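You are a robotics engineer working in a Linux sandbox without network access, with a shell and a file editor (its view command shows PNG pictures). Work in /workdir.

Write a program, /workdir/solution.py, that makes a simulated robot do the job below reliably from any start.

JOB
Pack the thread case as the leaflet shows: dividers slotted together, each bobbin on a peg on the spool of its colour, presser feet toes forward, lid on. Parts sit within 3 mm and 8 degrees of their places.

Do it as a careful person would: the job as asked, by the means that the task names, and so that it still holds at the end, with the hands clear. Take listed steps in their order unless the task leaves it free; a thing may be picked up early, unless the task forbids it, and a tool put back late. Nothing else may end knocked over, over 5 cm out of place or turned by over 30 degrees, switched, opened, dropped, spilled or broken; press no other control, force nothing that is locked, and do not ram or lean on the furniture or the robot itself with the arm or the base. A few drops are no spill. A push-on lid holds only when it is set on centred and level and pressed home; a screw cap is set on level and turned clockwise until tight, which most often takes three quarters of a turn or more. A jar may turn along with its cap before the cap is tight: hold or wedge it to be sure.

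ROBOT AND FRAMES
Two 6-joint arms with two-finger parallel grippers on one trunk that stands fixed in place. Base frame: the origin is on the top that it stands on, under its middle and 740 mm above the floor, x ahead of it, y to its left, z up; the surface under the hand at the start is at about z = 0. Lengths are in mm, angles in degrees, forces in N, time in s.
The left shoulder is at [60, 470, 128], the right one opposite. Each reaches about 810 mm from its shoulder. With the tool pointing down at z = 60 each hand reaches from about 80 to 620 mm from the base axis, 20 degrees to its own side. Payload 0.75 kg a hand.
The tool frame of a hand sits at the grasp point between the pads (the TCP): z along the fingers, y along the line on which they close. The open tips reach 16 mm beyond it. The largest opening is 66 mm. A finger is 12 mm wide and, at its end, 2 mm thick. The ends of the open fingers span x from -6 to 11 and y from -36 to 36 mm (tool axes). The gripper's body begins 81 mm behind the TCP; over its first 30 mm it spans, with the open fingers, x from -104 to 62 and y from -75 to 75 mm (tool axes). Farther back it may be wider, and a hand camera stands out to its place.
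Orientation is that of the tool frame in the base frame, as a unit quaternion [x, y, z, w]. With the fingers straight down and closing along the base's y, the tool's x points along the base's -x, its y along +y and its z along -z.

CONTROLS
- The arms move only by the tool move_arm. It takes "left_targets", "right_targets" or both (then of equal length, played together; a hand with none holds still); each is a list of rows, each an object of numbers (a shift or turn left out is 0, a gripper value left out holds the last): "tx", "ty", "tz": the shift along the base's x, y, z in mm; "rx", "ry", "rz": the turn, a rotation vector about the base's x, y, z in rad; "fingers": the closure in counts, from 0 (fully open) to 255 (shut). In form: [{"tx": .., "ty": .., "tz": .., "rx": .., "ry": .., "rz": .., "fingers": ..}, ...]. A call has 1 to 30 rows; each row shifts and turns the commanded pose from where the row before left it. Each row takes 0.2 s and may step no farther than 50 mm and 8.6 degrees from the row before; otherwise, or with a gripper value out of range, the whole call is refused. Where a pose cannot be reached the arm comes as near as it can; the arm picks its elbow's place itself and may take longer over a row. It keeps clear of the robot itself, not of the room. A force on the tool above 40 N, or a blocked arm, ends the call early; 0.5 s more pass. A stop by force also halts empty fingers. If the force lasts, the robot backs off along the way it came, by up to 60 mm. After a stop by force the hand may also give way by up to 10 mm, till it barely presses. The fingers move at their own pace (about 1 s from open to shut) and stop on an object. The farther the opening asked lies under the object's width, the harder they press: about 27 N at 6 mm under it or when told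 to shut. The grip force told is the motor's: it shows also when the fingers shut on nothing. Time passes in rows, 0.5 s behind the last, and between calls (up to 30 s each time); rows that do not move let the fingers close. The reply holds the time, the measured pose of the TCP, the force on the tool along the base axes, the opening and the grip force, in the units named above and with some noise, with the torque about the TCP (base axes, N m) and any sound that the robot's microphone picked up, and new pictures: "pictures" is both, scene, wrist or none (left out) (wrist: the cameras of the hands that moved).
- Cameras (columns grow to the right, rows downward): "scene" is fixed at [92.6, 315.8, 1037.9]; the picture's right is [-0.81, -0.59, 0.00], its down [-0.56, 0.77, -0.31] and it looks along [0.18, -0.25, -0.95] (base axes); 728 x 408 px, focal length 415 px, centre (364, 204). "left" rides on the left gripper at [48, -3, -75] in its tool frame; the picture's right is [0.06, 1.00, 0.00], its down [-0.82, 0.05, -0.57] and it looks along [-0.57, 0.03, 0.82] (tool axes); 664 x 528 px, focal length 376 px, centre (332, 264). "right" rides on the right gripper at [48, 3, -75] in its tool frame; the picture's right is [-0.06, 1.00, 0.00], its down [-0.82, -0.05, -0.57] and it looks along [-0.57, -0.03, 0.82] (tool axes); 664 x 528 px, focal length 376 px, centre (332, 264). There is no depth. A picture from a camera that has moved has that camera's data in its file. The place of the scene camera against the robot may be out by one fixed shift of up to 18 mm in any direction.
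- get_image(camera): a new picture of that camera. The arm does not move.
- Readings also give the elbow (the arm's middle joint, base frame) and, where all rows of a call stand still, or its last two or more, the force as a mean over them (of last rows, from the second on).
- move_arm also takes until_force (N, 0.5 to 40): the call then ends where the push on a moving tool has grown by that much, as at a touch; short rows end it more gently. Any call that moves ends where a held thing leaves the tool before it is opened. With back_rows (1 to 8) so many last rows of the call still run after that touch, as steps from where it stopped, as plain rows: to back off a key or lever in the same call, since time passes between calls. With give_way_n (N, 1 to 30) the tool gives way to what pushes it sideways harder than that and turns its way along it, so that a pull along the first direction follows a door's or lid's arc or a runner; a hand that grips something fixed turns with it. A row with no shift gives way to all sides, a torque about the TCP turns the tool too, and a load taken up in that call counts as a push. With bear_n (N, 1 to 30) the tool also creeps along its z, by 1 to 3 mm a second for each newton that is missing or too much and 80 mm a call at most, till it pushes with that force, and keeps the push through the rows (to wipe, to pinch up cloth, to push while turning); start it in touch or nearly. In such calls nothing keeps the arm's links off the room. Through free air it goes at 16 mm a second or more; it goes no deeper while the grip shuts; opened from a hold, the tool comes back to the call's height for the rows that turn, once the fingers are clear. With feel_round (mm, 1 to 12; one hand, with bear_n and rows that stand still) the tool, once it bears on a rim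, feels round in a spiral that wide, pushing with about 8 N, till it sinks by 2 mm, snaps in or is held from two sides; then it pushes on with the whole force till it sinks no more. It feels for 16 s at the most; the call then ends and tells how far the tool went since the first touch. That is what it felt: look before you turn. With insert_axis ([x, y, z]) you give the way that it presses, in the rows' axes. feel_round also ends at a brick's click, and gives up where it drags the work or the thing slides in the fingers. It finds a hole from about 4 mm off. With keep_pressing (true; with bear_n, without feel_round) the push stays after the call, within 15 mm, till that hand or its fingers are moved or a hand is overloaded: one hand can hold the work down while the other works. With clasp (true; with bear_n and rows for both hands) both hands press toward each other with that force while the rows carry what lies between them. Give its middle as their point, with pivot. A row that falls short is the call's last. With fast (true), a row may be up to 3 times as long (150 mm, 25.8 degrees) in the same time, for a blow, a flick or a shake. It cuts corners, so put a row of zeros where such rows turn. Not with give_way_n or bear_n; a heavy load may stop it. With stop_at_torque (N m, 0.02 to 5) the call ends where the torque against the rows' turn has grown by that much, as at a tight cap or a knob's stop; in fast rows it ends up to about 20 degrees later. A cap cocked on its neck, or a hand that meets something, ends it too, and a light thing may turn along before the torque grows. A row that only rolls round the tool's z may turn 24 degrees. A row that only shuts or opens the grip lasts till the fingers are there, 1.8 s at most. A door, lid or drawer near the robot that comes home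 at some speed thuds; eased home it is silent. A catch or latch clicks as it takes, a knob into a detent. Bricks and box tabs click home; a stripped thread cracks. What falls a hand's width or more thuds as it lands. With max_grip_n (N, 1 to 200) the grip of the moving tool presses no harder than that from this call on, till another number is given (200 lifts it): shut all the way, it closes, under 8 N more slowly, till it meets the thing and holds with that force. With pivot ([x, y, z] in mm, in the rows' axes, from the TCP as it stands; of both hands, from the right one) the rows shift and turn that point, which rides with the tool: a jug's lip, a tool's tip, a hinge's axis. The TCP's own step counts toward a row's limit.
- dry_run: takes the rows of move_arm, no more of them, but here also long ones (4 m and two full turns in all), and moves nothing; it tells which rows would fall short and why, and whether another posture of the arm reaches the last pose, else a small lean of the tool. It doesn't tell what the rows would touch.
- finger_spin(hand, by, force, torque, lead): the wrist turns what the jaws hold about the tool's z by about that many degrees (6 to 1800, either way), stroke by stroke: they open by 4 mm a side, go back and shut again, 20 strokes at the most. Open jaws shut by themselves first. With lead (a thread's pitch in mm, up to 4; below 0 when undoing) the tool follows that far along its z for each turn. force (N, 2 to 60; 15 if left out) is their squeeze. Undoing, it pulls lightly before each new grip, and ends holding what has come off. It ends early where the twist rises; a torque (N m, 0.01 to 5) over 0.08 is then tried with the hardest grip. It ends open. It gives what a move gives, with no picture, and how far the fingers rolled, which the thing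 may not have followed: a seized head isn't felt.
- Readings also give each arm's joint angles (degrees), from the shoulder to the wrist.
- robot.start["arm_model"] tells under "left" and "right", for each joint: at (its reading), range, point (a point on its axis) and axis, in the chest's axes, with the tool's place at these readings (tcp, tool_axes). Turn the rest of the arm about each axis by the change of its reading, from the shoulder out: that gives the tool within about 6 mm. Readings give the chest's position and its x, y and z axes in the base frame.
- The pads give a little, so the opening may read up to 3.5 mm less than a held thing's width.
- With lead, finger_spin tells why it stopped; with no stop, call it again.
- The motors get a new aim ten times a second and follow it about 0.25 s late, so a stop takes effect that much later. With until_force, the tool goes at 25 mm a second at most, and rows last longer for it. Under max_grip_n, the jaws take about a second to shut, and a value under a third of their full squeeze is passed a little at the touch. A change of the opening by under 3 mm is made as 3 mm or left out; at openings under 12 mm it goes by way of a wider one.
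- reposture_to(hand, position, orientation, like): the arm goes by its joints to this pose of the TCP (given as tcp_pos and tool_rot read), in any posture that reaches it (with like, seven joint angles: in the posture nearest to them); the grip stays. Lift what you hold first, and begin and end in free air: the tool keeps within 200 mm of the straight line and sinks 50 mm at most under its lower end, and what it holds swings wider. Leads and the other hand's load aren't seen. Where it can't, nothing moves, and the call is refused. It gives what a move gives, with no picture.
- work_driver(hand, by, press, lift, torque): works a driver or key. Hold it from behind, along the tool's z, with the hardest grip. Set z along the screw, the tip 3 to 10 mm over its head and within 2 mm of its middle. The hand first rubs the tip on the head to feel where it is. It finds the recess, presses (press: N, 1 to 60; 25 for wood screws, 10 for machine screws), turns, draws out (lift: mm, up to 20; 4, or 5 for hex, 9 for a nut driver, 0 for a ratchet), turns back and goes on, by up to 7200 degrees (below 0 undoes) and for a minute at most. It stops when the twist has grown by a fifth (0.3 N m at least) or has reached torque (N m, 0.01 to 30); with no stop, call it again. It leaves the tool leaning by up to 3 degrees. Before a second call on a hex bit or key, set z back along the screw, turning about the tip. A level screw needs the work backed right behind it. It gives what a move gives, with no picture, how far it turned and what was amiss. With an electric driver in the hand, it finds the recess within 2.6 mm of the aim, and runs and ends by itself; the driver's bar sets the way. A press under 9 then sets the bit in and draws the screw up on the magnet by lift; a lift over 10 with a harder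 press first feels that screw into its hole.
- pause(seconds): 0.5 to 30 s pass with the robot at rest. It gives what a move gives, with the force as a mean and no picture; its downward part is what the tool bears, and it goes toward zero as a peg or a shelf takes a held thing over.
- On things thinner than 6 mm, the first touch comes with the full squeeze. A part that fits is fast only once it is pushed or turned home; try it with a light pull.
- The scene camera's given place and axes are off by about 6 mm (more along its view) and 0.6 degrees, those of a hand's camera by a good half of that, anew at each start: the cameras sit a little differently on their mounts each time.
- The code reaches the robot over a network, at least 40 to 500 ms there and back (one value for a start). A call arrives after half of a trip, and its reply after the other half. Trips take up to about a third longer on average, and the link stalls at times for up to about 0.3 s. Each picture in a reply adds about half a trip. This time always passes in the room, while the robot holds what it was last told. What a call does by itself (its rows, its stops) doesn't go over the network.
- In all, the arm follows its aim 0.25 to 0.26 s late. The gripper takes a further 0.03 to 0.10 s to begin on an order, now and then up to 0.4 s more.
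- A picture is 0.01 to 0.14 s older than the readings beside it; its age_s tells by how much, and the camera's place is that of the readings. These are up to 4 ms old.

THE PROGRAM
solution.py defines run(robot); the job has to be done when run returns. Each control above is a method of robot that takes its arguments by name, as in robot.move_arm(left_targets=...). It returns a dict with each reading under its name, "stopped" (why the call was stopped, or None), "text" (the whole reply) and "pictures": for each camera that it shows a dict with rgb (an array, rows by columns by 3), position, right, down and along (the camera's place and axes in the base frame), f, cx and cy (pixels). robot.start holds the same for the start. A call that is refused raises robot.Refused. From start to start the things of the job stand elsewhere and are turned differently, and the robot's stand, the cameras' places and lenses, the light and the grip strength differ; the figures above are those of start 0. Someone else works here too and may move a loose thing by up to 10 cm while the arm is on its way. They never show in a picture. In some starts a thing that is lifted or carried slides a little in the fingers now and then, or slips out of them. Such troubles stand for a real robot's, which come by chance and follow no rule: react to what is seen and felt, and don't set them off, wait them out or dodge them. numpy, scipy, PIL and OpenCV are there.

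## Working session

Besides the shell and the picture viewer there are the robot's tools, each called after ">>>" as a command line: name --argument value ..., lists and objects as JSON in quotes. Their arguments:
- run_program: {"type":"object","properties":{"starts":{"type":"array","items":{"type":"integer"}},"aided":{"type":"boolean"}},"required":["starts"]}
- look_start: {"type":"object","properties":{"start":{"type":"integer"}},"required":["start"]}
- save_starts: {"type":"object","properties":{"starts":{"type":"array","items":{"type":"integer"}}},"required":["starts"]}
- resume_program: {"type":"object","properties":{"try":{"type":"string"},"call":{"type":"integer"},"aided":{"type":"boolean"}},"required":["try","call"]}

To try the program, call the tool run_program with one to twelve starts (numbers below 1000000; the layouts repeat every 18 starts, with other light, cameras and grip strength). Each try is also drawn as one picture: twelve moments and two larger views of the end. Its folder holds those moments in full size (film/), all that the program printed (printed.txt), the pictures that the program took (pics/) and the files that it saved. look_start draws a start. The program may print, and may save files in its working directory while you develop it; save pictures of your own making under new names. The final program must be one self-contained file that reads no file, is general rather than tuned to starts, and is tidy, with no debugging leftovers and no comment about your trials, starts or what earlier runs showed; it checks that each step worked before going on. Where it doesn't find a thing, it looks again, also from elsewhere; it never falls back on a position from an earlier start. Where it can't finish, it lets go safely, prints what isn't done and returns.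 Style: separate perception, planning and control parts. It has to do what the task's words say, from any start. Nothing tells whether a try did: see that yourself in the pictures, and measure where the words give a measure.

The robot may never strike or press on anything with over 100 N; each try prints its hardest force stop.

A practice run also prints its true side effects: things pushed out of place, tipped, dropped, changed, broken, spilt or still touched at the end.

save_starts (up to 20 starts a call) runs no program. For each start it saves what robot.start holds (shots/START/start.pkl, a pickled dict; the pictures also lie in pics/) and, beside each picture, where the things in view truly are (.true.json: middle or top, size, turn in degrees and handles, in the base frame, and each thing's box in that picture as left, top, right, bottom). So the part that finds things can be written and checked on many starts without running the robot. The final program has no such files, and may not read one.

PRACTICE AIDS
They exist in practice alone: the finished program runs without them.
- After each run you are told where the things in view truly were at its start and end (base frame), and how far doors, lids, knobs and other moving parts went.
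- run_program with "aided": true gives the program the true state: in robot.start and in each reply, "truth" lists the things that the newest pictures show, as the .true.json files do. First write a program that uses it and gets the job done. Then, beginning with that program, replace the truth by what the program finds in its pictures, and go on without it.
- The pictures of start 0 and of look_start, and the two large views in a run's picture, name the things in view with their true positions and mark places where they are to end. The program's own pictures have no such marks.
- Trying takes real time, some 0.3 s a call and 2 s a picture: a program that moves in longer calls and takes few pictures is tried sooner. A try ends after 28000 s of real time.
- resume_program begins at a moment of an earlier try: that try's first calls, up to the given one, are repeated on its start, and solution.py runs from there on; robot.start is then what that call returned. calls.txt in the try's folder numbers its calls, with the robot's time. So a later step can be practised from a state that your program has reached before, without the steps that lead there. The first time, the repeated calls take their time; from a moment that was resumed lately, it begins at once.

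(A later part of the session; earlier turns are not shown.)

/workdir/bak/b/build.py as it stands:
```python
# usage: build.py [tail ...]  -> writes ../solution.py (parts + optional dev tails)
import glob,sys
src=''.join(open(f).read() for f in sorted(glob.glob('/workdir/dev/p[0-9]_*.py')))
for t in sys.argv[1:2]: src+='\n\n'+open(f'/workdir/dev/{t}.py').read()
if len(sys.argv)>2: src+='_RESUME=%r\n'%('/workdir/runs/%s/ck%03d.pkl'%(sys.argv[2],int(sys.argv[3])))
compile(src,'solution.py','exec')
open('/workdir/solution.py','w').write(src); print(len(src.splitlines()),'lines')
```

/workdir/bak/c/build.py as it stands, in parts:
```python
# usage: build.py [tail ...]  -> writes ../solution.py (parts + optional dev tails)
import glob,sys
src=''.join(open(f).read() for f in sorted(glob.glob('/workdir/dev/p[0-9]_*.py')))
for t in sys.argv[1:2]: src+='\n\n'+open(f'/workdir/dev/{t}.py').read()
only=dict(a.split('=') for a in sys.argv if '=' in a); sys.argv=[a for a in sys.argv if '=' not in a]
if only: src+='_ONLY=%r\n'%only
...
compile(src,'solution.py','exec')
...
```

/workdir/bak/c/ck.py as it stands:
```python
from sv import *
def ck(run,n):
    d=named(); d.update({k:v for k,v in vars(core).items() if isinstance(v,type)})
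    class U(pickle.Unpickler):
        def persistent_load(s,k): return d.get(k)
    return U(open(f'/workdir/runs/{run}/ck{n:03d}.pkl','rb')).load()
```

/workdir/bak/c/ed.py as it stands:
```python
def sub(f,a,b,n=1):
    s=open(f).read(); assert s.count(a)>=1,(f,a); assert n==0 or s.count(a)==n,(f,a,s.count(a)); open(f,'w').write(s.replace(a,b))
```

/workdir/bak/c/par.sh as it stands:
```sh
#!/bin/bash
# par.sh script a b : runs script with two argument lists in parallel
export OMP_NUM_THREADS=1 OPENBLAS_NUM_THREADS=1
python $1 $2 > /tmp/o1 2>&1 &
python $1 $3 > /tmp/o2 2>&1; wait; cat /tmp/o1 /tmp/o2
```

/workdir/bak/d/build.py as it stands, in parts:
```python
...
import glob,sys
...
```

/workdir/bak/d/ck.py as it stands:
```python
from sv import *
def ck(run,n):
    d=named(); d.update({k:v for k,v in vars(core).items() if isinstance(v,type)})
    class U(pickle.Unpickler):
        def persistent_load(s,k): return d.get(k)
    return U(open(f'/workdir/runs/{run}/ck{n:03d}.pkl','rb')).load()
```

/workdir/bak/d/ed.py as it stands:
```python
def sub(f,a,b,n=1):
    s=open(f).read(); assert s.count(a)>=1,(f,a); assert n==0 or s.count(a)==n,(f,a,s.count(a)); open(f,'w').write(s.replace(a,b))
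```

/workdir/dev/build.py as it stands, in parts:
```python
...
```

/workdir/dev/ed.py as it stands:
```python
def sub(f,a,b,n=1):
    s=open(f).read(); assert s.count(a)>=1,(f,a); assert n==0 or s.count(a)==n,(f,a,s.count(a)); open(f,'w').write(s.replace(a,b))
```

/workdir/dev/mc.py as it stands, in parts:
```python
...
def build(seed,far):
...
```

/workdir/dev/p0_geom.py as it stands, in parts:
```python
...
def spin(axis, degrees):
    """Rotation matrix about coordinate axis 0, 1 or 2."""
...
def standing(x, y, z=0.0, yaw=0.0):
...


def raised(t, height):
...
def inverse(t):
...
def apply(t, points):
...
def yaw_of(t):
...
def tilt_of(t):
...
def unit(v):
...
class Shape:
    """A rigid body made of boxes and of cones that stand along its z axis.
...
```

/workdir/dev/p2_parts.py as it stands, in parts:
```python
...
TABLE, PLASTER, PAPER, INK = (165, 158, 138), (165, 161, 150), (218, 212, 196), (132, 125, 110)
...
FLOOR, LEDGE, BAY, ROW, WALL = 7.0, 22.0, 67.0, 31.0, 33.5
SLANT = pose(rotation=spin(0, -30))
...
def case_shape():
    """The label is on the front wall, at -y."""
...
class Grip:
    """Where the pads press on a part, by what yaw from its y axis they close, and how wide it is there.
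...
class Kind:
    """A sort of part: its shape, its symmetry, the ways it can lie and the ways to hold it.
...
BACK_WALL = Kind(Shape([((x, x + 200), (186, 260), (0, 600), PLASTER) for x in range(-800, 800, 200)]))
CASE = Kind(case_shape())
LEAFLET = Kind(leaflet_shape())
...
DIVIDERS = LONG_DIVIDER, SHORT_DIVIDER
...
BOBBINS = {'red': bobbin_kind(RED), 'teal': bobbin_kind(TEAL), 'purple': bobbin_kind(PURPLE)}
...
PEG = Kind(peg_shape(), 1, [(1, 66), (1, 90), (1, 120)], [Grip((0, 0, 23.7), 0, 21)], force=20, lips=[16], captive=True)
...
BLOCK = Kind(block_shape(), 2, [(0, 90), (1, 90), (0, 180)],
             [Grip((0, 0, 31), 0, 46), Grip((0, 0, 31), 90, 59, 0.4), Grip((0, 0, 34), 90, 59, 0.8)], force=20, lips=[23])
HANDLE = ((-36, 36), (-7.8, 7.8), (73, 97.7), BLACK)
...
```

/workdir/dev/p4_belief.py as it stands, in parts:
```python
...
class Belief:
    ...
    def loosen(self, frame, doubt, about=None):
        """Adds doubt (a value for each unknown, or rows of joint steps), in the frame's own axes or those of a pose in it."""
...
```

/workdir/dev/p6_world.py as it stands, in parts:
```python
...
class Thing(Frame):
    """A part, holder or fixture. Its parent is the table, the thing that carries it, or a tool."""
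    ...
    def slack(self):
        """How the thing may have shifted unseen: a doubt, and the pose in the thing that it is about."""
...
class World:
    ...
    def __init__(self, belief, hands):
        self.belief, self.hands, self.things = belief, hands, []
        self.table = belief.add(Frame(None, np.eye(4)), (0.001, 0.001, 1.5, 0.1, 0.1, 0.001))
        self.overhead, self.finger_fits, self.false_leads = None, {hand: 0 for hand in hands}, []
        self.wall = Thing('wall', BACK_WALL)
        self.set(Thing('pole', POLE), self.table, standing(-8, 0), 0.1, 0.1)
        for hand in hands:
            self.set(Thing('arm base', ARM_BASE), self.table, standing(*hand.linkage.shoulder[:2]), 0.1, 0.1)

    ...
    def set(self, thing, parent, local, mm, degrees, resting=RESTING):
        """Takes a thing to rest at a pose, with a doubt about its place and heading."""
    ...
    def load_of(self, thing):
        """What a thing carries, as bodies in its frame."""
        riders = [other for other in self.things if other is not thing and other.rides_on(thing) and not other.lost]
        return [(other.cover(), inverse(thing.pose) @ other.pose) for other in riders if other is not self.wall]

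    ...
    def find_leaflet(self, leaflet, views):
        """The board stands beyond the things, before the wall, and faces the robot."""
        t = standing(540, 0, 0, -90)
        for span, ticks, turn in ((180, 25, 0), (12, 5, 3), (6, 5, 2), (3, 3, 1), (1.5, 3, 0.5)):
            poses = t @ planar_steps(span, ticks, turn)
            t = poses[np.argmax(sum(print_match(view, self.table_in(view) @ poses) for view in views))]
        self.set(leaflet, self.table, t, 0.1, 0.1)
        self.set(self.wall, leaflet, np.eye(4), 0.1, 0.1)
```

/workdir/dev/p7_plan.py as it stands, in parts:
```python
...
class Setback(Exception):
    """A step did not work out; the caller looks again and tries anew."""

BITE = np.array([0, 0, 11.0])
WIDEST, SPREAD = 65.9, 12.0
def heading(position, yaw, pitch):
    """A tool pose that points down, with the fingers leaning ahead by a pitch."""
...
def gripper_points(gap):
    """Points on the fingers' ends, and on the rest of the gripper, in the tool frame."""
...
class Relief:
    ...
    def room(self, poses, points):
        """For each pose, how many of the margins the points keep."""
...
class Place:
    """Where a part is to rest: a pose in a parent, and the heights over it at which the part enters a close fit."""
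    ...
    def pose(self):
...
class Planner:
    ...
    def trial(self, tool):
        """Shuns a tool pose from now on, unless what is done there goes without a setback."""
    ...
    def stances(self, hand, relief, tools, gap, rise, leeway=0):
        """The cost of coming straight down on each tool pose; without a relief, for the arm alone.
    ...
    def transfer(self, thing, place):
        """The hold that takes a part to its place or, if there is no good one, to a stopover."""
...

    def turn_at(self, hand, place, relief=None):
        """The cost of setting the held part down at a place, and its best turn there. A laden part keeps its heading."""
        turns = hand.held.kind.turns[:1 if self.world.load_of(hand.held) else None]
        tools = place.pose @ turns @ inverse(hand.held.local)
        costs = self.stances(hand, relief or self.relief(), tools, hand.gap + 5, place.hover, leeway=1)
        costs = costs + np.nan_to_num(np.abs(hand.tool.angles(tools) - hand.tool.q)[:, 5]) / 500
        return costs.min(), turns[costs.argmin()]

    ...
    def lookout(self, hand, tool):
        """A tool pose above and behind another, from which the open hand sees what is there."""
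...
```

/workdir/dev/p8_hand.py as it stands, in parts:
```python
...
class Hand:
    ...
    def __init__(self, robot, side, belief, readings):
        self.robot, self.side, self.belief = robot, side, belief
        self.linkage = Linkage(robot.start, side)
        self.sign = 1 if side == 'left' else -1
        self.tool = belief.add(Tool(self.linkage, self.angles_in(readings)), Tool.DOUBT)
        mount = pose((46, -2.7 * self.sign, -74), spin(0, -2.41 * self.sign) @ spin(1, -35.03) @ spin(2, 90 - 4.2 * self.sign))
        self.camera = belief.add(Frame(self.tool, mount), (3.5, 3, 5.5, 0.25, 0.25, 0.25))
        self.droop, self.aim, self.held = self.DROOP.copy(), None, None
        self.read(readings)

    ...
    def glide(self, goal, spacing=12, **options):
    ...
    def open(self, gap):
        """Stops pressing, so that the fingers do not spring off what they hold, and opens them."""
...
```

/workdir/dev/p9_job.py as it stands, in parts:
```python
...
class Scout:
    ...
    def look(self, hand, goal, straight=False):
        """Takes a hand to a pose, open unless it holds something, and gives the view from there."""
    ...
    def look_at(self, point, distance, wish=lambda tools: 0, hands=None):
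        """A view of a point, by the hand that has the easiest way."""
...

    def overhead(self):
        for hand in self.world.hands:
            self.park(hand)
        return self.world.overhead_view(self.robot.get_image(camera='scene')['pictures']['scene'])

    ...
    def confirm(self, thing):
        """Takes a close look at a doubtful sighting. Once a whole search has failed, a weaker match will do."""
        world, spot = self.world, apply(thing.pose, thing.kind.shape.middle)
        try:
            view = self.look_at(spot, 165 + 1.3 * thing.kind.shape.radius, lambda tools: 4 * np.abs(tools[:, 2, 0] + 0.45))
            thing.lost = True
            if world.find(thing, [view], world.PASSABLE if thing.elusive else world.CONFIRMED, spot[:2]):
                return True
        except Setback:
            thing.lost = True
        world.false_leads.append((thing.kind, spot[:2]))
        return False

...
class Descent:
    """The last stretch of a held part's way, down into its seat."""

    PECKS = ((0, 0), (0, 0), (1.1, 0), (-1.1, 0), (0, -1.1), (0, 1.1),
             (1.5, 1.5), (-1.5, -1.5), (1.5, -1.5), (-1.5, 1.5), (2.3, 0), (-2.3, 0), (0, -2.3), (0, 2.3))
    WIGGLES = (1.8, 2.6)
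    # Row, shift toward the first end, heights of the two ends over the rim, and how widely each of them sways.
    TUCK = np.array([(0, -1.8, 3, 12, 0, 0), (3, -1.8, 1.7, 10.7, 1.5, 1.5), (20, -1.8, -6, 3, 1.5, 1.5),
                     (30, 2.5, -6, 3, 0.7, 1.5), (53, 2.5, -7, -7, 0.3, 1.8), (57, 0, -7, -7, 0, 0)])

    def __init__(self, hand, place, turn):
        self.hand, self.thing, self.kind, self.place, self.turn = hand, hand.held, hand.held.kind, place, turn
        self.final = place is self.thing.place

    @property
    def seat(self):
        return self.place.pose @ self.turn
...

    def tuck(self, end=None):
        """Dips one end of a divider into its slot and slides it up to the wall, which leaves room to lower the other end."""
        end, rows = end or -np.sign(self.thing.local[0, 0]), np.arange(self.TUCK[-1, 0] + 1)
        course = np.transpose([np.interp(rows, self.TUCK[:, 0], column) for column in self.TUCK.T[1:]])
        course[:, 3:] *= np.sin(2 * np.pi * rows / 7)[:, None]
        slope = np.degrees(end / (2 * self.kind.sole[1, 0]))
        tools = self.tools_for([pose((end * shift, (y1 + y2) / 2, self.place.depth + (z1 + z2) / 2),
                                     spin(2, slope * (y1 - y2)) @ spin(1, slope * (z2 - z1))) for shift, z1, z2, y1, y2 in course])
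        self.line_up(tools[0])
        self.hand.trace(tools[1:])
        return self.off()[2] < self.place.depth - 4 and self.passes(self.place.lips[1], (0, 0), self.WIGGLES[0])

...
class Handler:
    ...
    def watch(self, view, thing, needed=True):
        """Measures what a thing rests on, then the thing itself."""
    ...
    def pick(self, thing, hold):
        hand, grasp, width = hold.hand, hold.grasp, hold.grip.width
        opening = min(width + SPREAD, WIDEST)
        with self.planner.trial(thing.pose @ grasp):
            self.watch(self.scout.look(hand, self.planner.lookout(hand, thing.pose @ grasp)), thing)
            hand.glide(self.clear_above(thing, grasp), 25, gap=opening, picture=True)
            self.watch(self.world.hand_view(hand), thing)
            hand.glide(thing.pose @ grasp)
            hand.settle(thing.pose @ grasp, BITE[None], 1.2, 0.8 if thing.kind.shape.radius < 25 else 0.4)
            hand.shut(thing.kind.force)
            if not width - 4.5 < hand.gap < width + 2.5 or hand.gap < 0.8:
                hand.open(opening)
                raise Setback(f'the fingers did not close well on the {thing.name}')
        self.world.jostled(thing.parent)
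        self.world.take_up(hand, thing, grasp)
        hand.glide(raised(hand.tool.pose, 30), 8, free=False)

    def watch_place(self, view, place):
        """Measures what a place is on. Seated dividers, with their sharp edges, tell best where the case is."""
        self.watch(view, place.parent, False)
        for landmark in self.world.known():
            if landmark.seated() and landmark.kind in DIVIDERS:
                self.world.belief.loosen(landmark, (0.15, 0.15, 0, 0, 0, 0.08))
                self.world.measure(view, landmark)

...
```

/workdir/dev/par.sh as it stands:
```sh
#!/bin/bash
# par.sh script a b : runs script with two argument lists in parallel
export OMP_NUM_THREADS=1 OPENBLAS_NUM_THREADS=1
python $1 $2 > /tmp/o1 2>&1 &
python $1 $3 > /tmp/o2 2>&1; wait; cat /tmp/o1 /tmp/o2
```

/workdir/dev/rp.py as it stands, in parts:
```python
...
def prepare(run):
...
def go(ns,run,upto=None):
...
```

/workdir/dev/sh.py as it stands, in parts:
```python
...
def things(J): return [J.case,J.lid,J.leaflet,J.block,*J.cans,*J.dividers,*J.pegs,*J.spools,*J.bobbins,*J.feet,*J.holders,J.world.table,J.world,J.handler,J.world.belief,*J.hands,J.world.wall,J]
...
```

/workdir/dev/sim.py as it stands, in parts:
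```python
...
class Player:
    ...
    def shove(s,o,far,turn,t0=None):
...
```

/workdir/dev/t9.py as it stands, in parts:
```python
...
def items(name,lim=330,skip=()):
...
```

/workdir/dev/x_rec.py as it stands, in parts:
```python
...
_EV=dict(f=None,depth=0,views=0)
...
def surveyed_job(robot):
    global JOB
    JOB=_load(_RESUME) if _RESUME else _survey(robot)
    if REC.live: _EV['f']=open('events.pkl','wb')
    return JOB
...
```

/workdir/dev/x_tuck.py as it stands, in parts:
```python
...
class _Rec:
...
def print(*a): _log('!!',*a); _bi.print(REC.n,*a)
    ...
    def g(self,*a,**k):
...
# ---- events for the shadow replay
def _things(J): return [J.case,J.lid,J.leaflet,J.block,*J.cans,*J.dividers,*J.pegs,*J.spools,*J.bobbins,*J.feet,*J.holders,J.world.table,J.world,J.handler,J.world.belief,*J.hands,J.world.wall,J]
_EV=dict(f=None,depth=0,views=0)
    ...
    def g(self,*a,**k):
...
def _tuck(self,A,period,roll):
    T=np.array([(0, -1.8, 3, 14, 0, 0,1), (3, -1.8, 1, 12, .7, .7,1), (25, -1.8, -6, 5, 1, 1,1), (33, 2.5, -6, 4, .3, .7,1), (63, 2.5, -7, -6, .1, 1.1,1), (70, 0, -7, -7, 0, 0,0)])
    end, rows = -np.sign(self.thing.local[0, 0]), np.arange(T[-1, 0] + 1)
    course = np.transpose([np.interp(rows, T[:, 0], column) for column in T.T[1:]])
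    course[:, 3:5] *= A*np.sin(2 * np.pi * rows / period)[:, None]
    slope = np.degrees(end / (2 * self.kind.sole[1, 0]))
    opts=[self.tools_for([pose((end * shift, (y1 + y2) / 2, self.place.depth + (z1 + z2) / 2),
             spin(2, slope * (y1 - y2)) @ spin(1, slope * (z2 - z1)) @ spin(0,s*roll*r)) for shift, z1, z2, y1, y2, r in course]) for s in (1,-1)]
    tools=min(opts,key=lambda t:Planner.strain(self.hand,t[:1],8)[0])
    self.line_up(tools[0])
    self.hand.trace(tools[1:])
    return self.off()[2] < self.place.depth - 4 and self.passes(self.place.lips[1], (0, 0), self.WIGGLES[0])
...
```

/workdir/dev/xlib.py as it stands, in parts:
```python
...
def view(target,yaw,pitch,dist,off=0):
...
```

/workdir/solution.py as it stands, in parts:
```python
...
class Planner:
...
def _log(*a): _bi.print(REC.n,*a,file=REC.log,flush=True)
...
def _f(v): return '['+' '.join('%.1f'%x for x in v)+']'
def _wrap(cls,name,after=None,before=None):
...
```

```bash
cd /workdir/dev; python - <<'E'
from ed import sub
f='p9_job.py'
sub(f,'''    TUCK = np.array([(0, -1.8, 3, 12, 0, 0), (3, -1.8, 1.7, 10.7, 1.5, 1.5), (20, -1.8, -6, 3, 1.5, 1.5),
                     (30, 2.5, -6, 3, 0.7, 1.5), (53, 2.5, -7, -7, 0.3, 1.8), (57, 0, -7, -7, 0, 0)])''',
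'''    TUCK = np.array([(0, -1.8, 3, 14, 0, 0), (3, -1.8, 1, 12, 3.3, 3.3), (25, -1.8, -6, 5, 4.6, 4.6),
                     (33, 2.5, -6, 4, 1.4, 3.3), (63, 2.5, -7, -6, 0.5, 5), (70, 0, -7, -7, 0, 0)])''')
sub(f,'def tuck(self, end=None):','def tuck(self):')
sub(f,'end, rows = end or -np.sign','end, rows = -np.sign')
sub(f,'rows / 7)','rows / 12)')
sub(f,'''    def overhead(self):
''','''    def look_closely(self, thing, hands=None):
        """A slanting view of a thing that no other thing hides, across it if it is long."""
        spot, length = apply(thing.pose, thing.kind.shape.middle), thing.pose[:3, 0] * thing.kind.long
        relief = self.planner.relief(thing)

        def wish(tools):
            sight_line = np.linspace(EYE, apply(inverse(tools[0]), spot), 60)
            return 4 * (np.abs(tools[:, 2, 0] + 0.45) + np.abs(tools[:, :3, 0] @ length)) - 1.2 * relief.room(tools, sight_line)

        return self.look_at(spot, 165 + 1.3 * thing.kind.shape.radius, wish, hands)

    def overhead(self):
''')
sub(f,'''            view = self.look_at(spot, 165 + 1.3 * thing.kind.shape.radius, lambda tools: 4 * np.abs(tools[:, 2, 0] + 0.45))
''','''            view = self.look_closely(thing)
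''')
sub(f,'''spot[:2]):
                return True
''','''spot[:2]):
                return True
            self.planner.shunned.append(view.camera.parent.pose)
''')
sub(f,'''        with self.planner.trial(thing.pose @ grasp):
''','''        if thing.handled and thing.kind in DIVIDERS:
            self.world.belief.loosen(thing, *thing.slack())
            self.watch(self.scout.look_closely(thing, [hand]), thing)
        with self.planner.trial(thing.pose @ grasp):
''')
sub(f,'''    def watch_place(self, view, place):''','''    def shove(self, thing):
        """Pushes a part that cannot be gripped where it lies out into the open."""
        hand, start, end = self.planner.stroke(thing)
        self.scout.look(hand, self.planner.lookout(hand, start))
        hand.glide(raised(start, 40), 25, gap=0)
        hand.glide(start)
        hand.glide(end, 5, free=False)

    def watch_place(self, view, place):''')
sub(f,'''                thing.lost = True
                raise Setback(f'no way to take''','''                thing.lost = True
                if attempt and thing.parent is self.world.table:
                    self.handler.shove(thing)
                raise Setback(f'no way to take''')
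f='p7_plan.py'
sub(f,'BITE = np.array([0, 0, 11.0])','BITE, EYE = np.array([0, 0, 11.0]), np.array([46, 0, -74.0])')
sub('p8_hand.py','pose((46, -2.7 * self.sign, -74), ','pose(EYE - (0, 2.7 * self.sign, 0), ')
sub(f,'''    def turn_at(self, hand''','''    def stroke(self, thing):
        """A hand, and two tool poses between which its shut fingers push a part to where there is the most room."""
        relief, hull, strokes = self.relief(thing), apply(thing.pose, thing.kind.shape.hull), []
        middle = apply(thing.pose, thing.kind.shape.middle)
        tools = np.array([heading((*middle[:2], 6), yaw, pitch) for yaw in range(0, 360, 15) for pitch in range(-45, 60, 15)]) @ pose((0, 0, -16))
        for hand, bearing in itertools.product(self.world.hands, range(0, 360, 10)):
            way = spin(2, bearing)[:, 0]
            shifts = np.array([pose(way * step) for step in np.linspace(((hull - middle) @ way).min() - 10, 35, 4)])
            costs = self.stances(hand, relief, shifts[:, None] @ tools, 0, 40).max(0)
            costs -= 2 * relief.room(raised(shifts[-1:], 10), hull)
            strokes.append((costs.min(), hand, *shifts[[0, -1]] @ tools[costs.argmin()]))
        cost, *stroke = min(strokes, key=lambda stroke: stroke[0])
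        if not np.isfinite(cost):
            raise Setback(f'no finger gets behind the {thing.name}')
        return stroke

    def turn_at(self, hand''')
f='p2_parts.py'
sub(f,'''CASE = Kind(case_shape())''','''NEXT_WORKPLACE = Kind(Shape([((555, 1000), (-600, 0), (0, 60), TABLE)]
                            + [((555, 1000), (0, 3), (z, z + 77), PAPER, SLANT) for z in range(0, 308, 77)]))
CASE = Kind(case_shape())''')
f='p6_world.py'
sub(f,"        self.wall = Thing('wall', BACK_WALL)\n","        self.surroundings = [Thing('wall', BACK_WALL), Thing('next workplace', NEXT_WORKPLACE)]\n")
sub(f,"for other in riders if other is not self.wall]","for other in riders]")
sub(f,'''        self.set(self.wall, leaflet, np.eye(4), 0.1, 0.1)''','''        for thing in self.surroundings:
            self.set(thing, leaflet, np.eye(4), 0.1, 0.1)''')
sub('x_rec.py','J.world.wall,','J.world.things[0],')
E
grep -n "\.wall\b" *.py | grep -v x_tuck.py | cut -c1-160; grep -n "load_of" p*.py | cut -c1-140; cat ck.py; sed -n 1,60p sim.py | cut -c1-220
```

```text
mc.py:38:        th=W.wall if n=='wall' else next((x for x in free if x.name==n and x.lost),None)
sh.py:3:def things(J): return [J.case,J.lid,J.leaflet,J.block,*J.cans,*J.dividers,*J.pegs,*J.spools,*J.bobbins,*J.feet,*J.holders,J.world.table,J.world,J.handle
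x_ev.py:2:def _things(J): return [J.case,J.lid,J.leaflet,J.block,*J.cans,*J.dividers,*J.pegs,*J.spools,*J.bobbins,*J.feet,*J.holders,J.world.table,J.world,J.han
p6_world.py:90:        group = [(body, inverse(footing) @ now @ t) for body, t in [(self.shape, np.eye(4))] + world.load_of(self.thing)]
p6_world.py:159:    def load_of(self, thing):
p6_world.py:193:        if not self.load_of(thing):
p6_world.py:370:        kind, loads = thing.kind, [self.load_of(thing)] if thing in self.things else thing.kind.loads
p7_plan.py:220:        turns = hand.held.kind.turns[:1 if self.world.load_of(hand.held) else None]
from sv import *
def ck(run,n):
    d=named(); d.update({k:v for k,v in vars(core).items() if isinstance(v,type)})
    d["_c"]=Belief
    class U(pickle.Unpickler):
        def persistent_load(s,k): return d.get(k)
    return U(open(f'/workdir/runs/{run}/ck{n:03d}.pkl','rb')).load()
# sim.py LAYOUT[:seed[:flags]],...   offline run of ../solution.py (dev build). flags: d drops, s slides, m moved things, r random layout, q quick survey
import sys,pickle,time,os,numpy as np,cv2
S={'__name__':'sol'}; exec(compile(open('/workdir/solution.py').read(),'sol','exec'),S); globals().update({k:v for k,v in S.items() if k[0]!='_' and k!='print'})
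K={'case':CASE,'lid':LID,'leaflet':LEAFLET,'wall':BACK_WALL,'pole':Kind(Shape(cones=[(0,8,52,52,BLACK),(8,400,22,22,BLACK)])),'arm base':Kind(Shape(cones=[(0,22,104,104,BLACK),(22,160,70,70,BLACK)])),'rack':RACK,'peg str
 'peg':PEG,'foot block':BLOCK,'oil bottle':OIL,'pin tin':TIN,**{c+' '+n:k for n,d in (('spool',SPOOLS),('bobbin',BOBBINS),('foot',FEET)) for c,k in d.items()}}
def pieces(sh):
    if not hasattr(sh,'_p'): sh._p=[Shape([(*np.c_[-h,h],c,f)]) for f,h,c in zip(sh.frames,sh.halves,sh.colours)]+[Shape(cones=[(*c,col)]) for c,col in zip(sh.cones,sh.colours[len(sh.halves):])]
    return sh._p
def inside(sh,P,m):
    P=P[np.linalg.norm(P-sh.middle,axis=1)<sh.radius]
    if not len(P): return False
    return any((np.abs(apply(inverse(f),P))<h-m).all(1).any() for f,h in zip(sh.frames,sh.halves)) or any(((P[:,2]>a+m)&(P[:,2]<b-m)&(r<min(r0,r1)-m)).any() for a,b,r0,r1 in sh.cones)
class O:
    def __init__(s,n,t): s.name,s.kind,s.t,s.on=n,K[n],t,None
class Player:
    Refused=RuntimeError
    def __init__(s,lay,seed,fl):
        s.g=g=np.random.default_rng(seed*18+lay); s.fl=fl; st=pickle.load(open('/workdir/shots/0/start.pkl','rb')); s.st=st; s.clock=0; s.ev=[]; s.n=0
        sh=standing(*(g.uniform(-8,8,2) if seed else (0,0))); L=pickle.load(open('/workdir/dev/layouts.pkl','rb'))[lay]; s.T=[O(n,sh@t) for n,t,p in L]
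        for o,(n,t,p) in zip(s.T,L): o.on=p and s.by(p)[0]
        if 'r' in fl:
            for o in s.T:
                if o.kind.grips and not o.on and o.kind is not LID: s.shove(o,150,180)
        s.H={}
        for side,sg in (('left',1),('right',-1)):
            h=O('pole',None); h.L=Linkage(st,side); h.q=np.delete(st[side+'_joint angles'],2); h.cmd=h.L.tool(h.q); h.aim=h.q.copy(); h.gap=65.9; h.held=None; h.err=g.normal(size=6)*(.5,.3,.5,1.2,2,2)
            h.mount=pose((49,-2.7*sg,-72.8),spin(0,-2.41*sg)@spin(1,-35.03)@spin(2,90-4.2*sg))@nudge(g.normal(size=6)*(2,2,4,.2,.2,.2)); s.H[side]=h
        p=st['pictures']['scene']; s.scene=pose(p['position'],Rotation.from_matrix(np.array([p['right'],p['down'],p['along']]).T).as_matrix())@nudge(g.normal(size=6)*(6,6,8,.3,.3,.3))
        s.start={**st,**s.reply()}
    def by(s,n): return [o for o in s.T if o.name.endswith(n)]
    def note(s,t):
        if not s.ev or s.ev[-1].split(' ',1)[1]!=t: s.ev.append('%d %s'%(s.n,t)); S['_log']('SIM',t)
    def set(s,o,t):
        for r in s.T:
            if r.on is o: s.set(r,t@inverse(o.t)@r.t)
        o.t=t
    def rides(s,a,o): return a is o or bool(a.on) and s.rides(a.on,o)
    def shove(s,o,far,turn,t0=None):
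        R=Relief([(a.kind.shape,a.t) for a in s.T if not s.rides(a,o) and not any(h.held is a for h in getattr(s,'H',{}).values())]); t0=o.t if t0 is None else t0
        for i in range(300):
            c=pose(t0[:3,3]); t=pose((*s.g.uniform(-.7,.7,2)*(far+i/3),0))@c@standing(0,0,0,s.g.uniform(-turn,turn))@inverse(c)@t0; P=apply(t,o.kind.skin); P[:,2]=9
            if R.room(np.eye(4)[None],P)[0]==5 and 60<t[0,3]<560 and -420<t[1,3]<500: s.set(o,t); return True
    def tool(s,h): return h.L.tool(h.q+h.err)@pose((3,0,0))
    def render(s,cam,p,h=None):
        H,W=p['rgb'].shape[:2]; f=p['f']; c=np.array([p['cx'],p['cy']])-.5; im=np.empty((H,W,3),'f4'); im[:]=TABLE; Z=np.full((H,W),np.inf); ic=inverse(cam)
        for o in sorted(s.T,key=lambda o:o.kind is LID):
            t=ic@o.t
            for k,pc in enumerate(pieces(o.kind.shape)):
                P=apply(t,pc.hull)
                if (P[:,2]<20).all(): continue
                px=np.clip(P[:,:2]/np.maximum(P[:,2:],20)*f+c,-9e3,9e3); m=np.zeros((H,W),'u1'); hull=cv2.convexHull(px.round().astype('i4'))
                if (px.max(0)<0).any() or (px.min(0)>(W,H)).any(): continue
                cv2.fillConvexPoly(m,hull,1); cv2.polylines(m,[hull],True,1,3); y,x=np.nonzero(m)
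                if not len(y): continue
                d,n,col=pc.cast(inverse(t)[:3,3],np.c_[(x-c[0])/f,(y-c[1])/f,np.ones(len(x))]@t[:3,:3]); w=d<Z[y,x]; a=.4 if o.kind is LID and k==0 else 1
                im[y[w],x[w]]=(1-a)*im[y[w],x[w]]+a*(np.exp(shaded(col[w]*(.85 if a<1 else 1),n[w],o.t[2,:3]))-14); Z[y[w],x[w]]=d[w]
        for side in (-1,1) if h else ():
            P=apply(inverse(h.mount),finger_outline(h.gap,side)); q=P[:,:2]/P[:,2:]*f+c; a,b=q[1]+unit(q[0]-q[1])*900,q[3]+unit(q[4]-q[3])*900
            cv2.fillPoly(im,[np.round(np.array([q[1],q[2],q[3],b,(a[0],b[1]),a])*16).astype('i4')],(35,35,35),shift=4)
```

```bash
cd /workdir/dev; sed -i 's/J.world.wall,/J.world.things[0],/' sh.py; sed -n 25,75p mc.py | cut -c1-250; ./lg 024_start116 155 175 | cut -c1-140 | head -30
```

```text
pick=Handler.pick
def pk(H,th,hold):
    hold.hand.width=hold.grip.width
    if hold.cost>9: OUT.append('(%s %s %.0f%s)'%(th.name,hold.hand.side[0],hold.cost,'>table'*(hold.place is not th.place)))
    pick(H,th,hold)
Handler.pick=pk
di=Descent.__init__
def d2(D,h,pl,t): di(D,h,pl,t); h.floor=pl.pose[2,3]
Descent.__init__=d2
def build(seed,far):
    g=np.random.default_rng(seed); J=Job(R()); W=J.world; free=[J.case,J.lid,J.leaflet,*J.contents,*J.holders]; by={}
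    sh=standing(*g.uniform(-8,8,2))
    for n,t,p in LAY[seed%18]:
        th=W.wall if n=='wall' else next((x for x in free if x.name==n and x.lost),None)
        if th: par=by[p] if p else W.table; W.set(th,par,inverse(par.pose)@sh@t,1,1); by[n]=th
    loose=[t for t in free if t.parent is W.table and t is not J.leaflet]
    for th in g.choice(loose+[J.case]*3,abs(far),replace=False):
        if far<0 and len(th.kind.rests)>1: W.set(th,W.table,standing(*th.local[:2,3],0,g.uniform(0,360))@th.kind.rests[g.integers(1,len(th.kind.rests))],1,1); OUT.append('[%s %.0f]'%(th.name,tilt_of(th.pose)))
        Rf=Relief([(a.kind.shape,a.pose) for a in W.things if not a.rides_on(th)])
        for i in range(100):
            c=pose(th.local[:3,3]); a=g.uniform(0,6.3); t=pose(g.uniform(10,100)*np.array([np.cos(a),np.sin(a),0]))@c@standing(0,0,0,g.uniform(-20,20))@inverse(c)@th.local; P=apply(t,th.kind.skin); P[:,2]=9
            if Rf.room(np.eye(4)[None],P)[0]>=4 and 30<t[0,3]<640 and -420<t[1,3]<520: W.set(th,W.table,t,1,1); break
    return J
if __name__=='__main__':
  for part in sys.argv[1].split(','):
    a,b,far=(list(map(int,part.split(':')))+[0])[:3]
    for seed in range(a,b+1):
        t0=time.time(); OUT.clear(); M=dict(pole=1e9,base=1e9,n=0); J=build(seed,far)
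        try: J.pack()
        except Setback as e: OUT.append(str(e))
        J.wind_up(); out=[o for i,o in enumerate(OUT) if o not in OUT[:i]]
        print(seed,'L%d'%(seed%18),'OK' if 'packed' in out[-1] else 'BAD','%ds pole %.0f base %.0f'%(time.time()-t0,M['pole'],M['base']),'; '.join(out[:-1])[:330],flush=True)
155 g miss [-.4 -.1 3.2] F [.7 2.0 6.3]
156 m purple spool .35 .65 w35 [.1 0 .2 0 -.3 0]
156 m case .39 .58 w2 [-.3 .3 .3 0 .1 -.1]
156 true-est [.5 -.6 -2.4]
156 opening +14
160 m case .44 .69 w6 [-.1 -.1 .8 0 0 .1]
160 m purple spool .36 .52 w40 [.3 .3 .2 .2 -.1 .1]
160 put off [-.1 -.5 .1 .2 .1]
160 PICK peg right cost 1.1 [396.7 -100.9 3.0] grip [0 0 23.7] 0 lean 0 to purple spool
161 m peg .52 .90 w40 [-.3 .2 -.4 0 0 0]
162 m peg False .16 -.52 w40 SHIFT .10/130>.16/130 
162 !! the peg is not where it was
165 g miss [-1.6 -1.7 -1.8] F [-1.3 -.3 -6.5]
166 find peg 1 .64 [(.64, 445, -125, 66), (.47, 448, -131, 90), (.34, 412, -111, 120)]
167 find peg 1 00 []
167 find peg 1 00 []
169 find peg 2 .42 [(.42, 428, -606, 0), (.42, 428, -606, 0), (.39, 439, -601, 120)]
170 find peg 1 00 [(.32, 444, -617, 120), (.26, 416, -608, 90), (.26, 425, -618, 0)]
170 find peg 2 .34 [(.34, 313, -574, 0), (.27, 324, -569, 120), (.23, 329, -595, 66)]
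171 find peg 1 00 [(.32, 305, -587, 0), (.3, 314, -583, 66), (.29, 304, -600, 120)]
171 find peg 2 00 [(06, 508, -620, 0), (03, 591, -616, 0), (02, 628, -622, 90)]
```

```bash
cd /workdir/dev; python - <<'E'
from ed import sub
sub('mc.py',"th=W.wall if n=='wall' else","th=W.surroundings[0] if n=='wall' else")
sub('mc.py',"    loose=[t for t in free","    W.set(W.surroundings[1],J.leaflet,np.eye(4),1,1)\n    loose=[t for t in free")
E
cat > mcs.py <<'E'
# parts rolled against a neighbour: can they be taken, or shoved free?
from mc import *
a,b=map(int,sys.argv[1].split(':'))
for seed in range(a,b):
    J=build(seed,0); W=J.world; g=np.random.default_rng(seed); t0=time.time()
    th=g.choice([*J.pegs,*J.pegs,*J.bobbins,*J.spools,*J.cans,*J.feet,J.block]); k=th.kind
    Rf=J.planner.relief(th)
    while 1:
        t=standing(g.uniform(150,450),g.uniform(-300,300),0,g.uniform(0,360))@k.rests[g.integers(0 if k in BOBBINS.values() else 1,len(k.rests))]
        P=apply(t,k.shape.hull); P[:,2]=np.maximum(P[:,2],5); d=spin(2,g.uniform(0,360))[:,0]
        r=Rf.room(np.array([pose(d*s) for s in range(100)]),P)
        if r[0]>3 and r.min()==0: break
    W.set(th,W.table,pose(d*(r.argmin()-1))@t,1,1); out=[]
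    pl=Place(J.case,standing(0,ROW,FLOOR+(42 if k is PEG else 66 if th in J.bobbins else 28 if th in J.feet else 0)),k.lips,30)
    for i in range(3):
        h=J.planner.transfer(th,pl); out.append('%.0f'%h.cost)
        if np.isfinite(h.cost): break
        try: hand,s,e=J.planner.stroke(th)
        except Setback as x: out.append(str(x)); break
        out.append('shove'); W.set(th,W.table,pose(unit((e-s)[:3,3])*40)@th.local,1,1)
    if len(out)>1: print(seed,th.name,'%.0f'%tilt_of(th.pose),*out,'%ds'%(time.time()-t0),flush=True)
E
./par.sh mcs.py 0:40 40:80 2>&1 | tail -30; python - <<'E'
from mc import *
for lay in range(18):
    L=LAY[lay]; lf=[t for n,t,p in L if n=='leaflet'][0]
    print(lay,*['%s %.0f'%(n[:9],x) for x,n in [max(((inverse(lf)@t)[0,3],n) for n,t,p in L if n not in('arm base',))]],end=' | ')
E
```

```text
13 black foot 119 inf shove inf shove inf shove 23s
14 peg 120 inf shove 20 2s
15 black foot 93 inf shove 8 7s
20 black foot 119 inf shove inf shove inf shove 23s
21 peg 66 inf shove 6 1s
26 white foot 119 inf shove inf shove inf shove 26s
29 black foot 93 inf shove inf shove 21 24s
32 white foot 93 inf shove 7 8s
35 peg 66 inf shove 9 1s
37 peg 66 inf shove 5 1s
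38 peg 90 inf shove 14 2s
42 peg 90 inf shove 6 1s
45 black foot 93 inf shove 19 16s
47 peg 120 inf shove inf shove 20 4s
48 peg 120 inf shove 16 4s
49 peg 90 inf shove 7 1s
50 gold foot 119 inf shove inf shove inf shove 25s
51 red bobbin 90 inf shove 6 1s
54 peg 120 inf no finger gets behind the peg 1s
55 foot block 180 inf shove inf shove inf shove 10s
58 red spool 90 inf shove 20 4s
59 gold foot 119 inf shove inf shove inf shove 24s
61 teal bobbin 90 inf shove 7 1s
62 purple bobbin 90 inf shove 15 1s
67 gold foot 93 inf shove inf shove inf shove 23s
69 peg 66 inf shove inf shove 5 2s
72 foot block 180 inf shove inf shove inf shove 13s
73 gold foot 93 inf shove inf shove 15 24s
74 peg 120 inf shove 14 2s
77 peg 120 inf shove 14 2s
0 black foo 420 | 1 white foo 305 | 2 white foo 395 | 3 black foo 361 | 4 lid 341 | 5 lid 355 | 6 oil bottl 337 | 7 lid 321 | 8 black foo 324 | 9 black foo 338 | 10 foot bloc 356 | 11 gold foot 397 | 12 gold foot 358 | 13 pin tin 374 | 14 gold foot 445 | 15 foot bloc 328 | 16 white foo 346 | 17 pin tin 374 | 
```

```bash
cd /workdir/dev; python - <<'E'
from ed import sub
sub('p2_parts.py','''             [Grip((0, 0, 31), 0, 46), Grip((0, 0, 31), 90, 59, 0.4), Grip((0, 0, 34), 90, 59, 0.8)], force=20, lips=[23])''',
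'''             [Grip((0, 0, 31), 0, 46), Grip((0, 0, 31), 90, 59, 0.4), Grip((0, 0, 34), 90, 59, 0.8), Grip((0, 0, 16), 0, 46, 5)],
             force=20, lips=[23])''')
sub('x_rec.py',"    if REC.live: _EV['f']=open","    if not hasattr(JOB.world,'surroundings'): JOB.world.set(Thing('next',NEXT_WORKPLACE),JOB.leaflet,np.eye(4),.1,.1)\n    if REC.live: _EV['f']=open")
E
./par.sh mcs.py 55:56 72:73; python build.py x_rec 116=peg 024_start116 160
```

```text
55 foot block 180 inf shove 25 9s
72 foot block 180 inf shove inf shove 25 17s
2627 lines
```

>>> resume_program --try "024_start116" --call 160 --aided true

```text
start 116: the program ran to its end; ended at 541 s after 65 calls; force stops 0; side effects: none; picture: runs/027_start116/film.png
truly, at the start (base frame, mm): thread case middle [293.0, -7.0, 15.0], turned -93.0 degrees; long divider middle [463.0, 302.0, 22.0], turned -99.0 degrees; short divider middle [384.0, 314.0, 22.0], turned -99.0 degrees; short divider middle [423.0, 308.0, 22.0], turned -99.0 degrees; red spool middle [402.0, 166.0, 29.0], turned 99.0 degrees; bobbin peg middle [416.0, 73.0, 29.0], turned -85.0 degrees; red bobbin middle [230.0, 203.0, 30.0], turned -108.0 degrees; teal spool middle [150.0, -72.0, 29.0], turned -88.0 degrees; bobbin peg middle [398.0, -100.0, 19.0], turned 28.0 degrees; teal bobbin middle [266.0, 313.0, 30.0], turned -108.0 degrees; purple spool middle [271.0, 390.0, 29.0], turned 109.0 degrees; bobbin peg middle [132.0, 5.0, 19.0], turned -84.0 degrees; purple bobbin middle [248.0, 258.0, 30.0], turned -108.0 degrees; foot block middle [58.0, -313.0, 19.0], turned -101.0 degrees; gold presser foot middle [239.0, -172.0, 19.0], turned 122.0 degrees; white presser foot middle [207.0, -246.0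, 19.0], turned -164.0 degrees
truly, at the end (base frame, mm): thread case middle [294.0, -6.0, 15.0], turned -94.0 degrees; long divider middle [294.0, -6.0, 18.0], turned -94.0 degrees; short divider middle [292.0, -41.0, 18.0], turned -4.0 degrees; short divider middle [296.0, 28.0, 18.0], turned 176.0 degrees; red spool middle [330.0, 59.0, 35.0], turned 80.0 degrees; bobbin peg middle [330.0, 59.0, 67.0], turned -94.0 degrees; red bobbin middle [230.0, 203.0, 30.0], turned -108.0 degrees; teal spool middle [325.0, -9.0, 35.0], turned -122.0 degrees; bobbin peg middle [320.0, -76.0, 67.0], turned 158.0 degrees; teal bobbin middle [266.0, 313.0, 30.0], turned -108.0 degrees; purple spool middle [320.0, -76.0, 35.0], turned 134.0 degrees; bobbin peg middle [324.0, -8.0, 67.0], turned -103.0 degrees; purple bobbin middle [248.0, 258.0, 30.0], turned -108.0 degrees; foot block middle [58.0, -313.0, 19.0], turned -101.0 degrees; gold presser foot middle [239.0, -172.0, 19.0], turned 122.0 degrees; white presser foot middle [207.0, -246.0, 19.0], turned -164.0 degrees
2 the peg is not where it was
65 Not in place: red bobbin, teal bobbin, purple bobbin, foot block, oil bottle, pin tin, gold foot, white foot, black foot, lid
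65 pics 23 cpu 28 real 468 MB 192
```

```bash
cd /workdir/dev; ./lg 027_start116 0 36 'g miss|settle|true-est|opening' | cut -c1-140 | head -40
```

```text
0 BRING peg clock 402.5 cpu 1 real 309
0 PICK peg right cost 1.1 [396.7 -100.9 3.0] grip [0 0 23.7] 0 lean 0 to purple spool
1 m peg .53 .90 w40 [0 .2 -.1 .1 -.1 0]
2 m peg False .18 -.48 w40 SHIFT 09/132>.18/128 
2 !! the peg is not where it was
6 find peg 1 .65 [(.65, 446, -126, 66), (.46, 449, -130, 90), (.34, 441, -130, 120)]
7 find peg 1 .83 [(.83, 445, -128, 66)]
7 PICK peg right cost 14.8 [445.8 -127.3 6.1] grip [0 0 23.7] 0 lean 29 to purple spool
8 m peg .45 .42 w40 [0 -.9 -.3 0 0 0]
9 m peg .33 09 w40 [1.1 .8 -.9 -.1 -.1 .2]
15 picked gap 19.8 [.7 .4 -.5 .2 -.4 0]
16 m peg .68 .76 w33 [-.7 -.2 -.2 .3 .1 0]
16 m case .42 .16 w1 [-1.5 -1.4 .4 -.1 .2 .1]
16 m purple spool .38 .49 w19 [.5 .2 .2 0 -.4 -.1]
17 m peg .68 .58 w33 [-.1 0 .2 .1 -.1 0]
17 m case None 00 .14 w0 
17 m purple spool .32 .56 w11 [-.1 .5 .2 0 -.1 0]
23 m peg .70 .79 w32 [0 0 .6 .3 -.5 0]
23 m case .66 09 w0 [.1 0 0 0 0 0]
23 m purple spool .35 .28 w6 [-.1 -.8 1.2 -.1 -.1 0]
27 m case .48 .68 w9 [-.6 -.1 -.3 0 0 0]
27 m purple spool .33 .56 w22 [.1 .4 .1 -.1 -.1 0]
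27 m peg .74 .95 w37 [-.8 -.1 -.2 0 0 0]
27 put off [-.2 0 -.2 0 0]
27 BRING peg clock 458.2 cpu 16 real 373
27 PICK peg left cost .6 [415.4 71.5 13.0] grip [0 0 23.7] 0 lean 0 to red spool
29 m peg strip .60 .67 w4 [-1.2 -.9 2.3 -.2 .3 -.1]
29 m peg .63 .85 w39 [-.1 .3 -.5 0 -.1 0]
30 m peg strip .79 .73 w5 [-.3 .1 .6 0 0 -.1]
30 m peg .61 .78 w38 [0 .1 -.3 .1 0 0]
35 picked gap 19.6 [.3 0 -.9 0 .1 0]
36 m peg .41 .41 w33 [-.1 .1 .2 .1 .6 0]
36 m case .45 .61 w2 [-.9 -.6 -1.5 -.2 .1 .2]
36 m red spool .29 .53 w25 [-.2 -.4 .4 0 .4 .1]
```

```bash
cd /workdir/dev; python build.py x_rec 116=peg 024_start116 160; cat >> ../solution.py <<'E'
_tr=Planner.transfer; _K=[0]
def _t2(P,th,pl):
    h=_tr(P,th,pl); _K[0]+=1
    if _K[0] in (2,3,6,7): h.cost=np.inf
    return h
Planner.transfer=_t2
_wrap(Planner,'stroke',lambda P,r,b,th:_log('STROKE',r[0].side,_f(r[1][:3,3]),_f(r[2][:3,3]),'lean %.0f'%(180-tilt_of(r[1]))))
E
```

```text
2627 lines
```

>>> resume_program --try "024_start116" --call 160 --aided true

```text
start 116: the program ran to its end; ended at 607 s after 84 calls; force stops 0; side effects: none; picture: runs/028_start116/film.png
truly, at the start (base frame, mm): thread case middle [293.0, -7.0, 15.0], turned -93.0 degrees; long divider middle [463.0, 302.0, 22.0], turned -99.0 degrees; short divider middle [384.0, 314.0, 22.0], turned -99.0 degrees; short divider middle [423.0, 308.0, 22.0], turned -99.0 degrees; red spool middle [402.0, 166.0, 29.0], turned 99.0 degrees; bobbin peg middle [416.0, 73.0, 29.0], turned -85.0 degrees; red bobbin middle [230.0, 203.0, 30.0], turned -108.0 degrees; teal spool middle [150.0, -72.0, 29.0], turned -88.0 degrees; bobbin peg middle [398.0, -100.0, 19.0], turned 28.0 degrees; teal bobbin middle [266.0, 313.0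, 30.0], turned -108.0 degrees; purple spool middle [271.0, 390.0, 29.0], turned 109.0 degrees; bobbin peg middle [132.0, 5.0, 19.0], turned -84.0 degrees; purple bobbin middle [248.0, 258.0, 30.0], turned -108.0 degrees; foot block middle [58.0, -313.0, 19.0], turned -101.0 degrees; gold presser foot middle [239.0, -172.0, 19.0], turned 122.0 degrees; white presser foot middle [207.0, -246.0, 19.0], turned -164.0 degrees
truly, at the end (base frame, mm): thread case middle [294.0, -6.0, 15.0], turned -94.0 degrees; long divider middle [294.0, -6.0, 18.0], turned -94.0 degrees; short divider middle [292.0, -41.0, 18.0], turned -4.0 degrees; short divider middle [296.0, 27.0, 18.0], turned 176.0 degrees; red spool middle [330.0, 59.0, 35.0], turned 81.0 degrees; bobbin peg middle [330.0, 59.0, 67.0], turned -94.0 degrees; red bobbin middle [230.0, 203.0, 30.0], turned -108.0 degrees; teal spool middle [324.0, -9.0, 35.0], turned -122.0 degrees; bobbin peg middle [320.0, -75.0, 67.0], turned -118.0 degrees; teal bobbin middle [266.0, 313.0, 30.0], turned -108.0 degrees; purple spool middle [320.0, -75.0, 35.0], turned 133.0 degrees; bobbin peg middle [324.0, -9.0, 67.0], turned -51.0 degrees; purple bobbin middle [248.0, 258.0, 30.0], turned -108.0 degrees; foot block middle [58.0, -313.0, 19.0], turned -101.0 degrees; gold presser foot middle [239.0, -172.0, 19.0], turned 122.0 degrees; white presser foot middle [207.0, -246.0, 19.0], turned -164.0 degrees
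2 the peg is not where it was
7 no finger gets behind the peg
10 no finger gets behind the peg
54 no way to take the peg to its place
60 no way to take the peg to its place
84 Not in place: red bobbin, teal bobbin, purple bobbin, foot block, oil bottle, pin tin, gold foot, white foot, black foot, lid
84 pics 32 cpu 49 real 219 MB 192
```

```bash
cd /workdir/dev; ./lg 028_start116 0 200 'g miss|settle|true-est|opening| m ' | cut -c1-140 | head -50
```

```text
0 BRING peg clock 402.5 cpu 0 real 1
0 PICK peg right cost 1.1 [396.7 -100.9 3.0] grip [0 0 23.7] 0 lean 0 to purple spool
2 !! the peg is not where it was
6 find peg 1 .69 [(.69, 446, -125, 66), (.45, 447, -129, 90), (.32, 412, -111, 120)]
7 find peg 1 .87 [(.87, 445, -128, 66)]
7 !! no finger gets behind the peg
9 find peg 1 .82 [(.82, 445, -126, 66)]
10 find peg 1 1.01 [(1.01, 446, -127, 66)]
10 !! no finger gets behind the peg
12 find peg 1 .86 [(.86, 446, -127, 66)]
13 find peg 1 .95 [(.95, 445, -127, 66)]
13 PICK peg right cost 14.8 [445.7 -127.3 6.1] grip [0 0 23.7] 0 lean 29 to purple spool
21 picked gap 19.8 [-.1 0 .3 0 0 0]
35 put off [-.2 -.1 -.2 0 0]
35 BRING peg clock 485.9 cpu 30 real 99
35 PICK peg left cost .6 [415.4 71.2 13.9] grip [0 0 23.7] 0 lean 0 to red spool
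43 picked gap 19.6 [.1 0 -.3 0 .2 0]
54 put off [-.2 0 0 0 0]
54 BRING peg clock 526.7 cpu 36 real 144
54 !! no way to take the peg to its place
55 find peg 1 1.32 [(1.32, 132, 5, 0)]
56 find peg 1 1.15 [(1.15, 130, 6, 0)]
56 STROKE left [110.1 5.7 22.0] [165.7 5.7 22.0] lean 0
60 !! no way to take the peg to its place
64 find peg 1 .71 [(.71, 172, 8, 66), (.57, 202, -11, 90), (.42, 203, -13, 120)]
65 find peg 1 .80 [(.8, 173, 9, 66)]
65 PICK peg right cost 6.0 [172.4 8.3 6.4] grip [0 0 23.7] 0 lean 21 to teal spool
72 picked gap 19.8 [-.1 0 -.1 0 .3 0]
82 put off [.2 -.2 -.2 0 0]
84 !! Not in place: red bobbin, teal bobbin, purple bobbin, foot block, oil bottle, pin tin, gold foot, white foot, black foot, lid
84 !! pics 32 cpu 49 real 219 MB 192
```

```bash
cd /workdir/dev; python show.py 028_start116 0.8 "7" "10:peg" 2>&1 | tail -1; python show.py 028_start116 0.8 "7" "14:peg" 2>&1 | tail -1; cat rp.py
```

```text
IndexError: list index out of range
# replays a run with its own solution.py:  ns=prepare(run); ns['_wrap'](...); go(ns,run,upto)
from replay import *
def prepare(run):
    ns={'__name__':'sol'}; exec(compile(open(f'/workdir/runs/{run}/solution.py').read(),'sol','exec'),ns); return ns
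def go(ns,run,upto=None):
    p=Player(run); p.L=p.L[:upto+1] if upto else p.L
    try: ns['run'](p)
    except EOFError as e: print(e)
```

View /workdir/v/a.png

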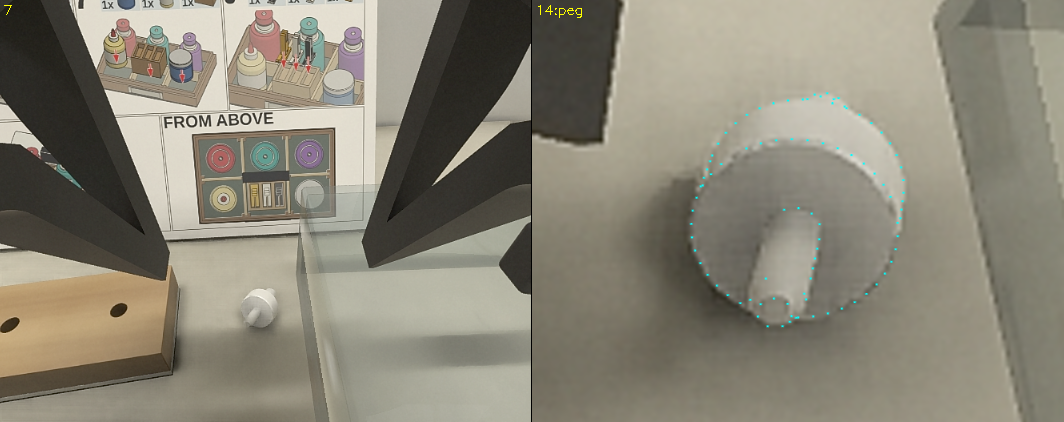

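```bash
cd /workdir/dev; cat > t.py <<'E'
from rp import *
run='028_start116'; ns=prepare(run); globals().update({k:v for k,v in ns.items() if k[0]!='_' and k not in('print','run')})
def dbg(self,thing):
    relief, hull = self.relief(thing), apply(thing.pose, thing.kind.shape.hull)
    middle = apply(thing.pose, thing.kind.shape.middle); print(middle,self.world.table.pose[2,3],[(t.name,t.pose[:3,3].round(),round(yaw_of(t.pose))) for t in self.world.things if t.name in('lid','peg strip','leaflet')])
    P=[(y,p) for y in range(0, 360, 15) for p in range(-45, 60, 15)]
    tools = np.array([heading((*middle[:2], 6), *a) for a in P]) @ pose((0, 0, -16))
    for hand in self.world.hands:
        c=self.stances(hand,relief,tools,0,40); print(hand.side,[(P[i],round(c[i],1)) for i in np.argsort(c)[:6]])
    f,b=gripper_points(0); print(np.bincount(relief.room(tools,f)),np.bincount(relief.room(tools,b)))
    raise EOFError
ns['Planner'].stroke=dbg
go(ns,run,8)
E
python t.py
```

```text
2 the peg is not where it was
[ 430.3 -119.4   13.7] 1.8251137825129884 [('leaflet', array([492.,  -6.,   3.]), -90), ('peg strip', array([420.,  15.,   3.]), 95), ('lid', array([ 394., -249.,    3.]), 88)]
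left [((105, -30), np.float64(8.4)), ((0, -45), np.float64(inf)), ((0, -15), np.float64(inf)), ((0, -30), np.float64(inf)), ((0, 15), np.float64(inf)), ((0, 30), np.float64(inf))]
right [((270, 30), np.float64(3.9)), ((270, 15), np.float64(4.3)), ((90, -30), np.float64(4.4)), ((90, -15), np.float64(4.4)), ((315, 30), np.float64(5.3)), ((285, 30), np.float64(5.7))]
[81 11 15 52  9] [156   5   0   5   2]
```

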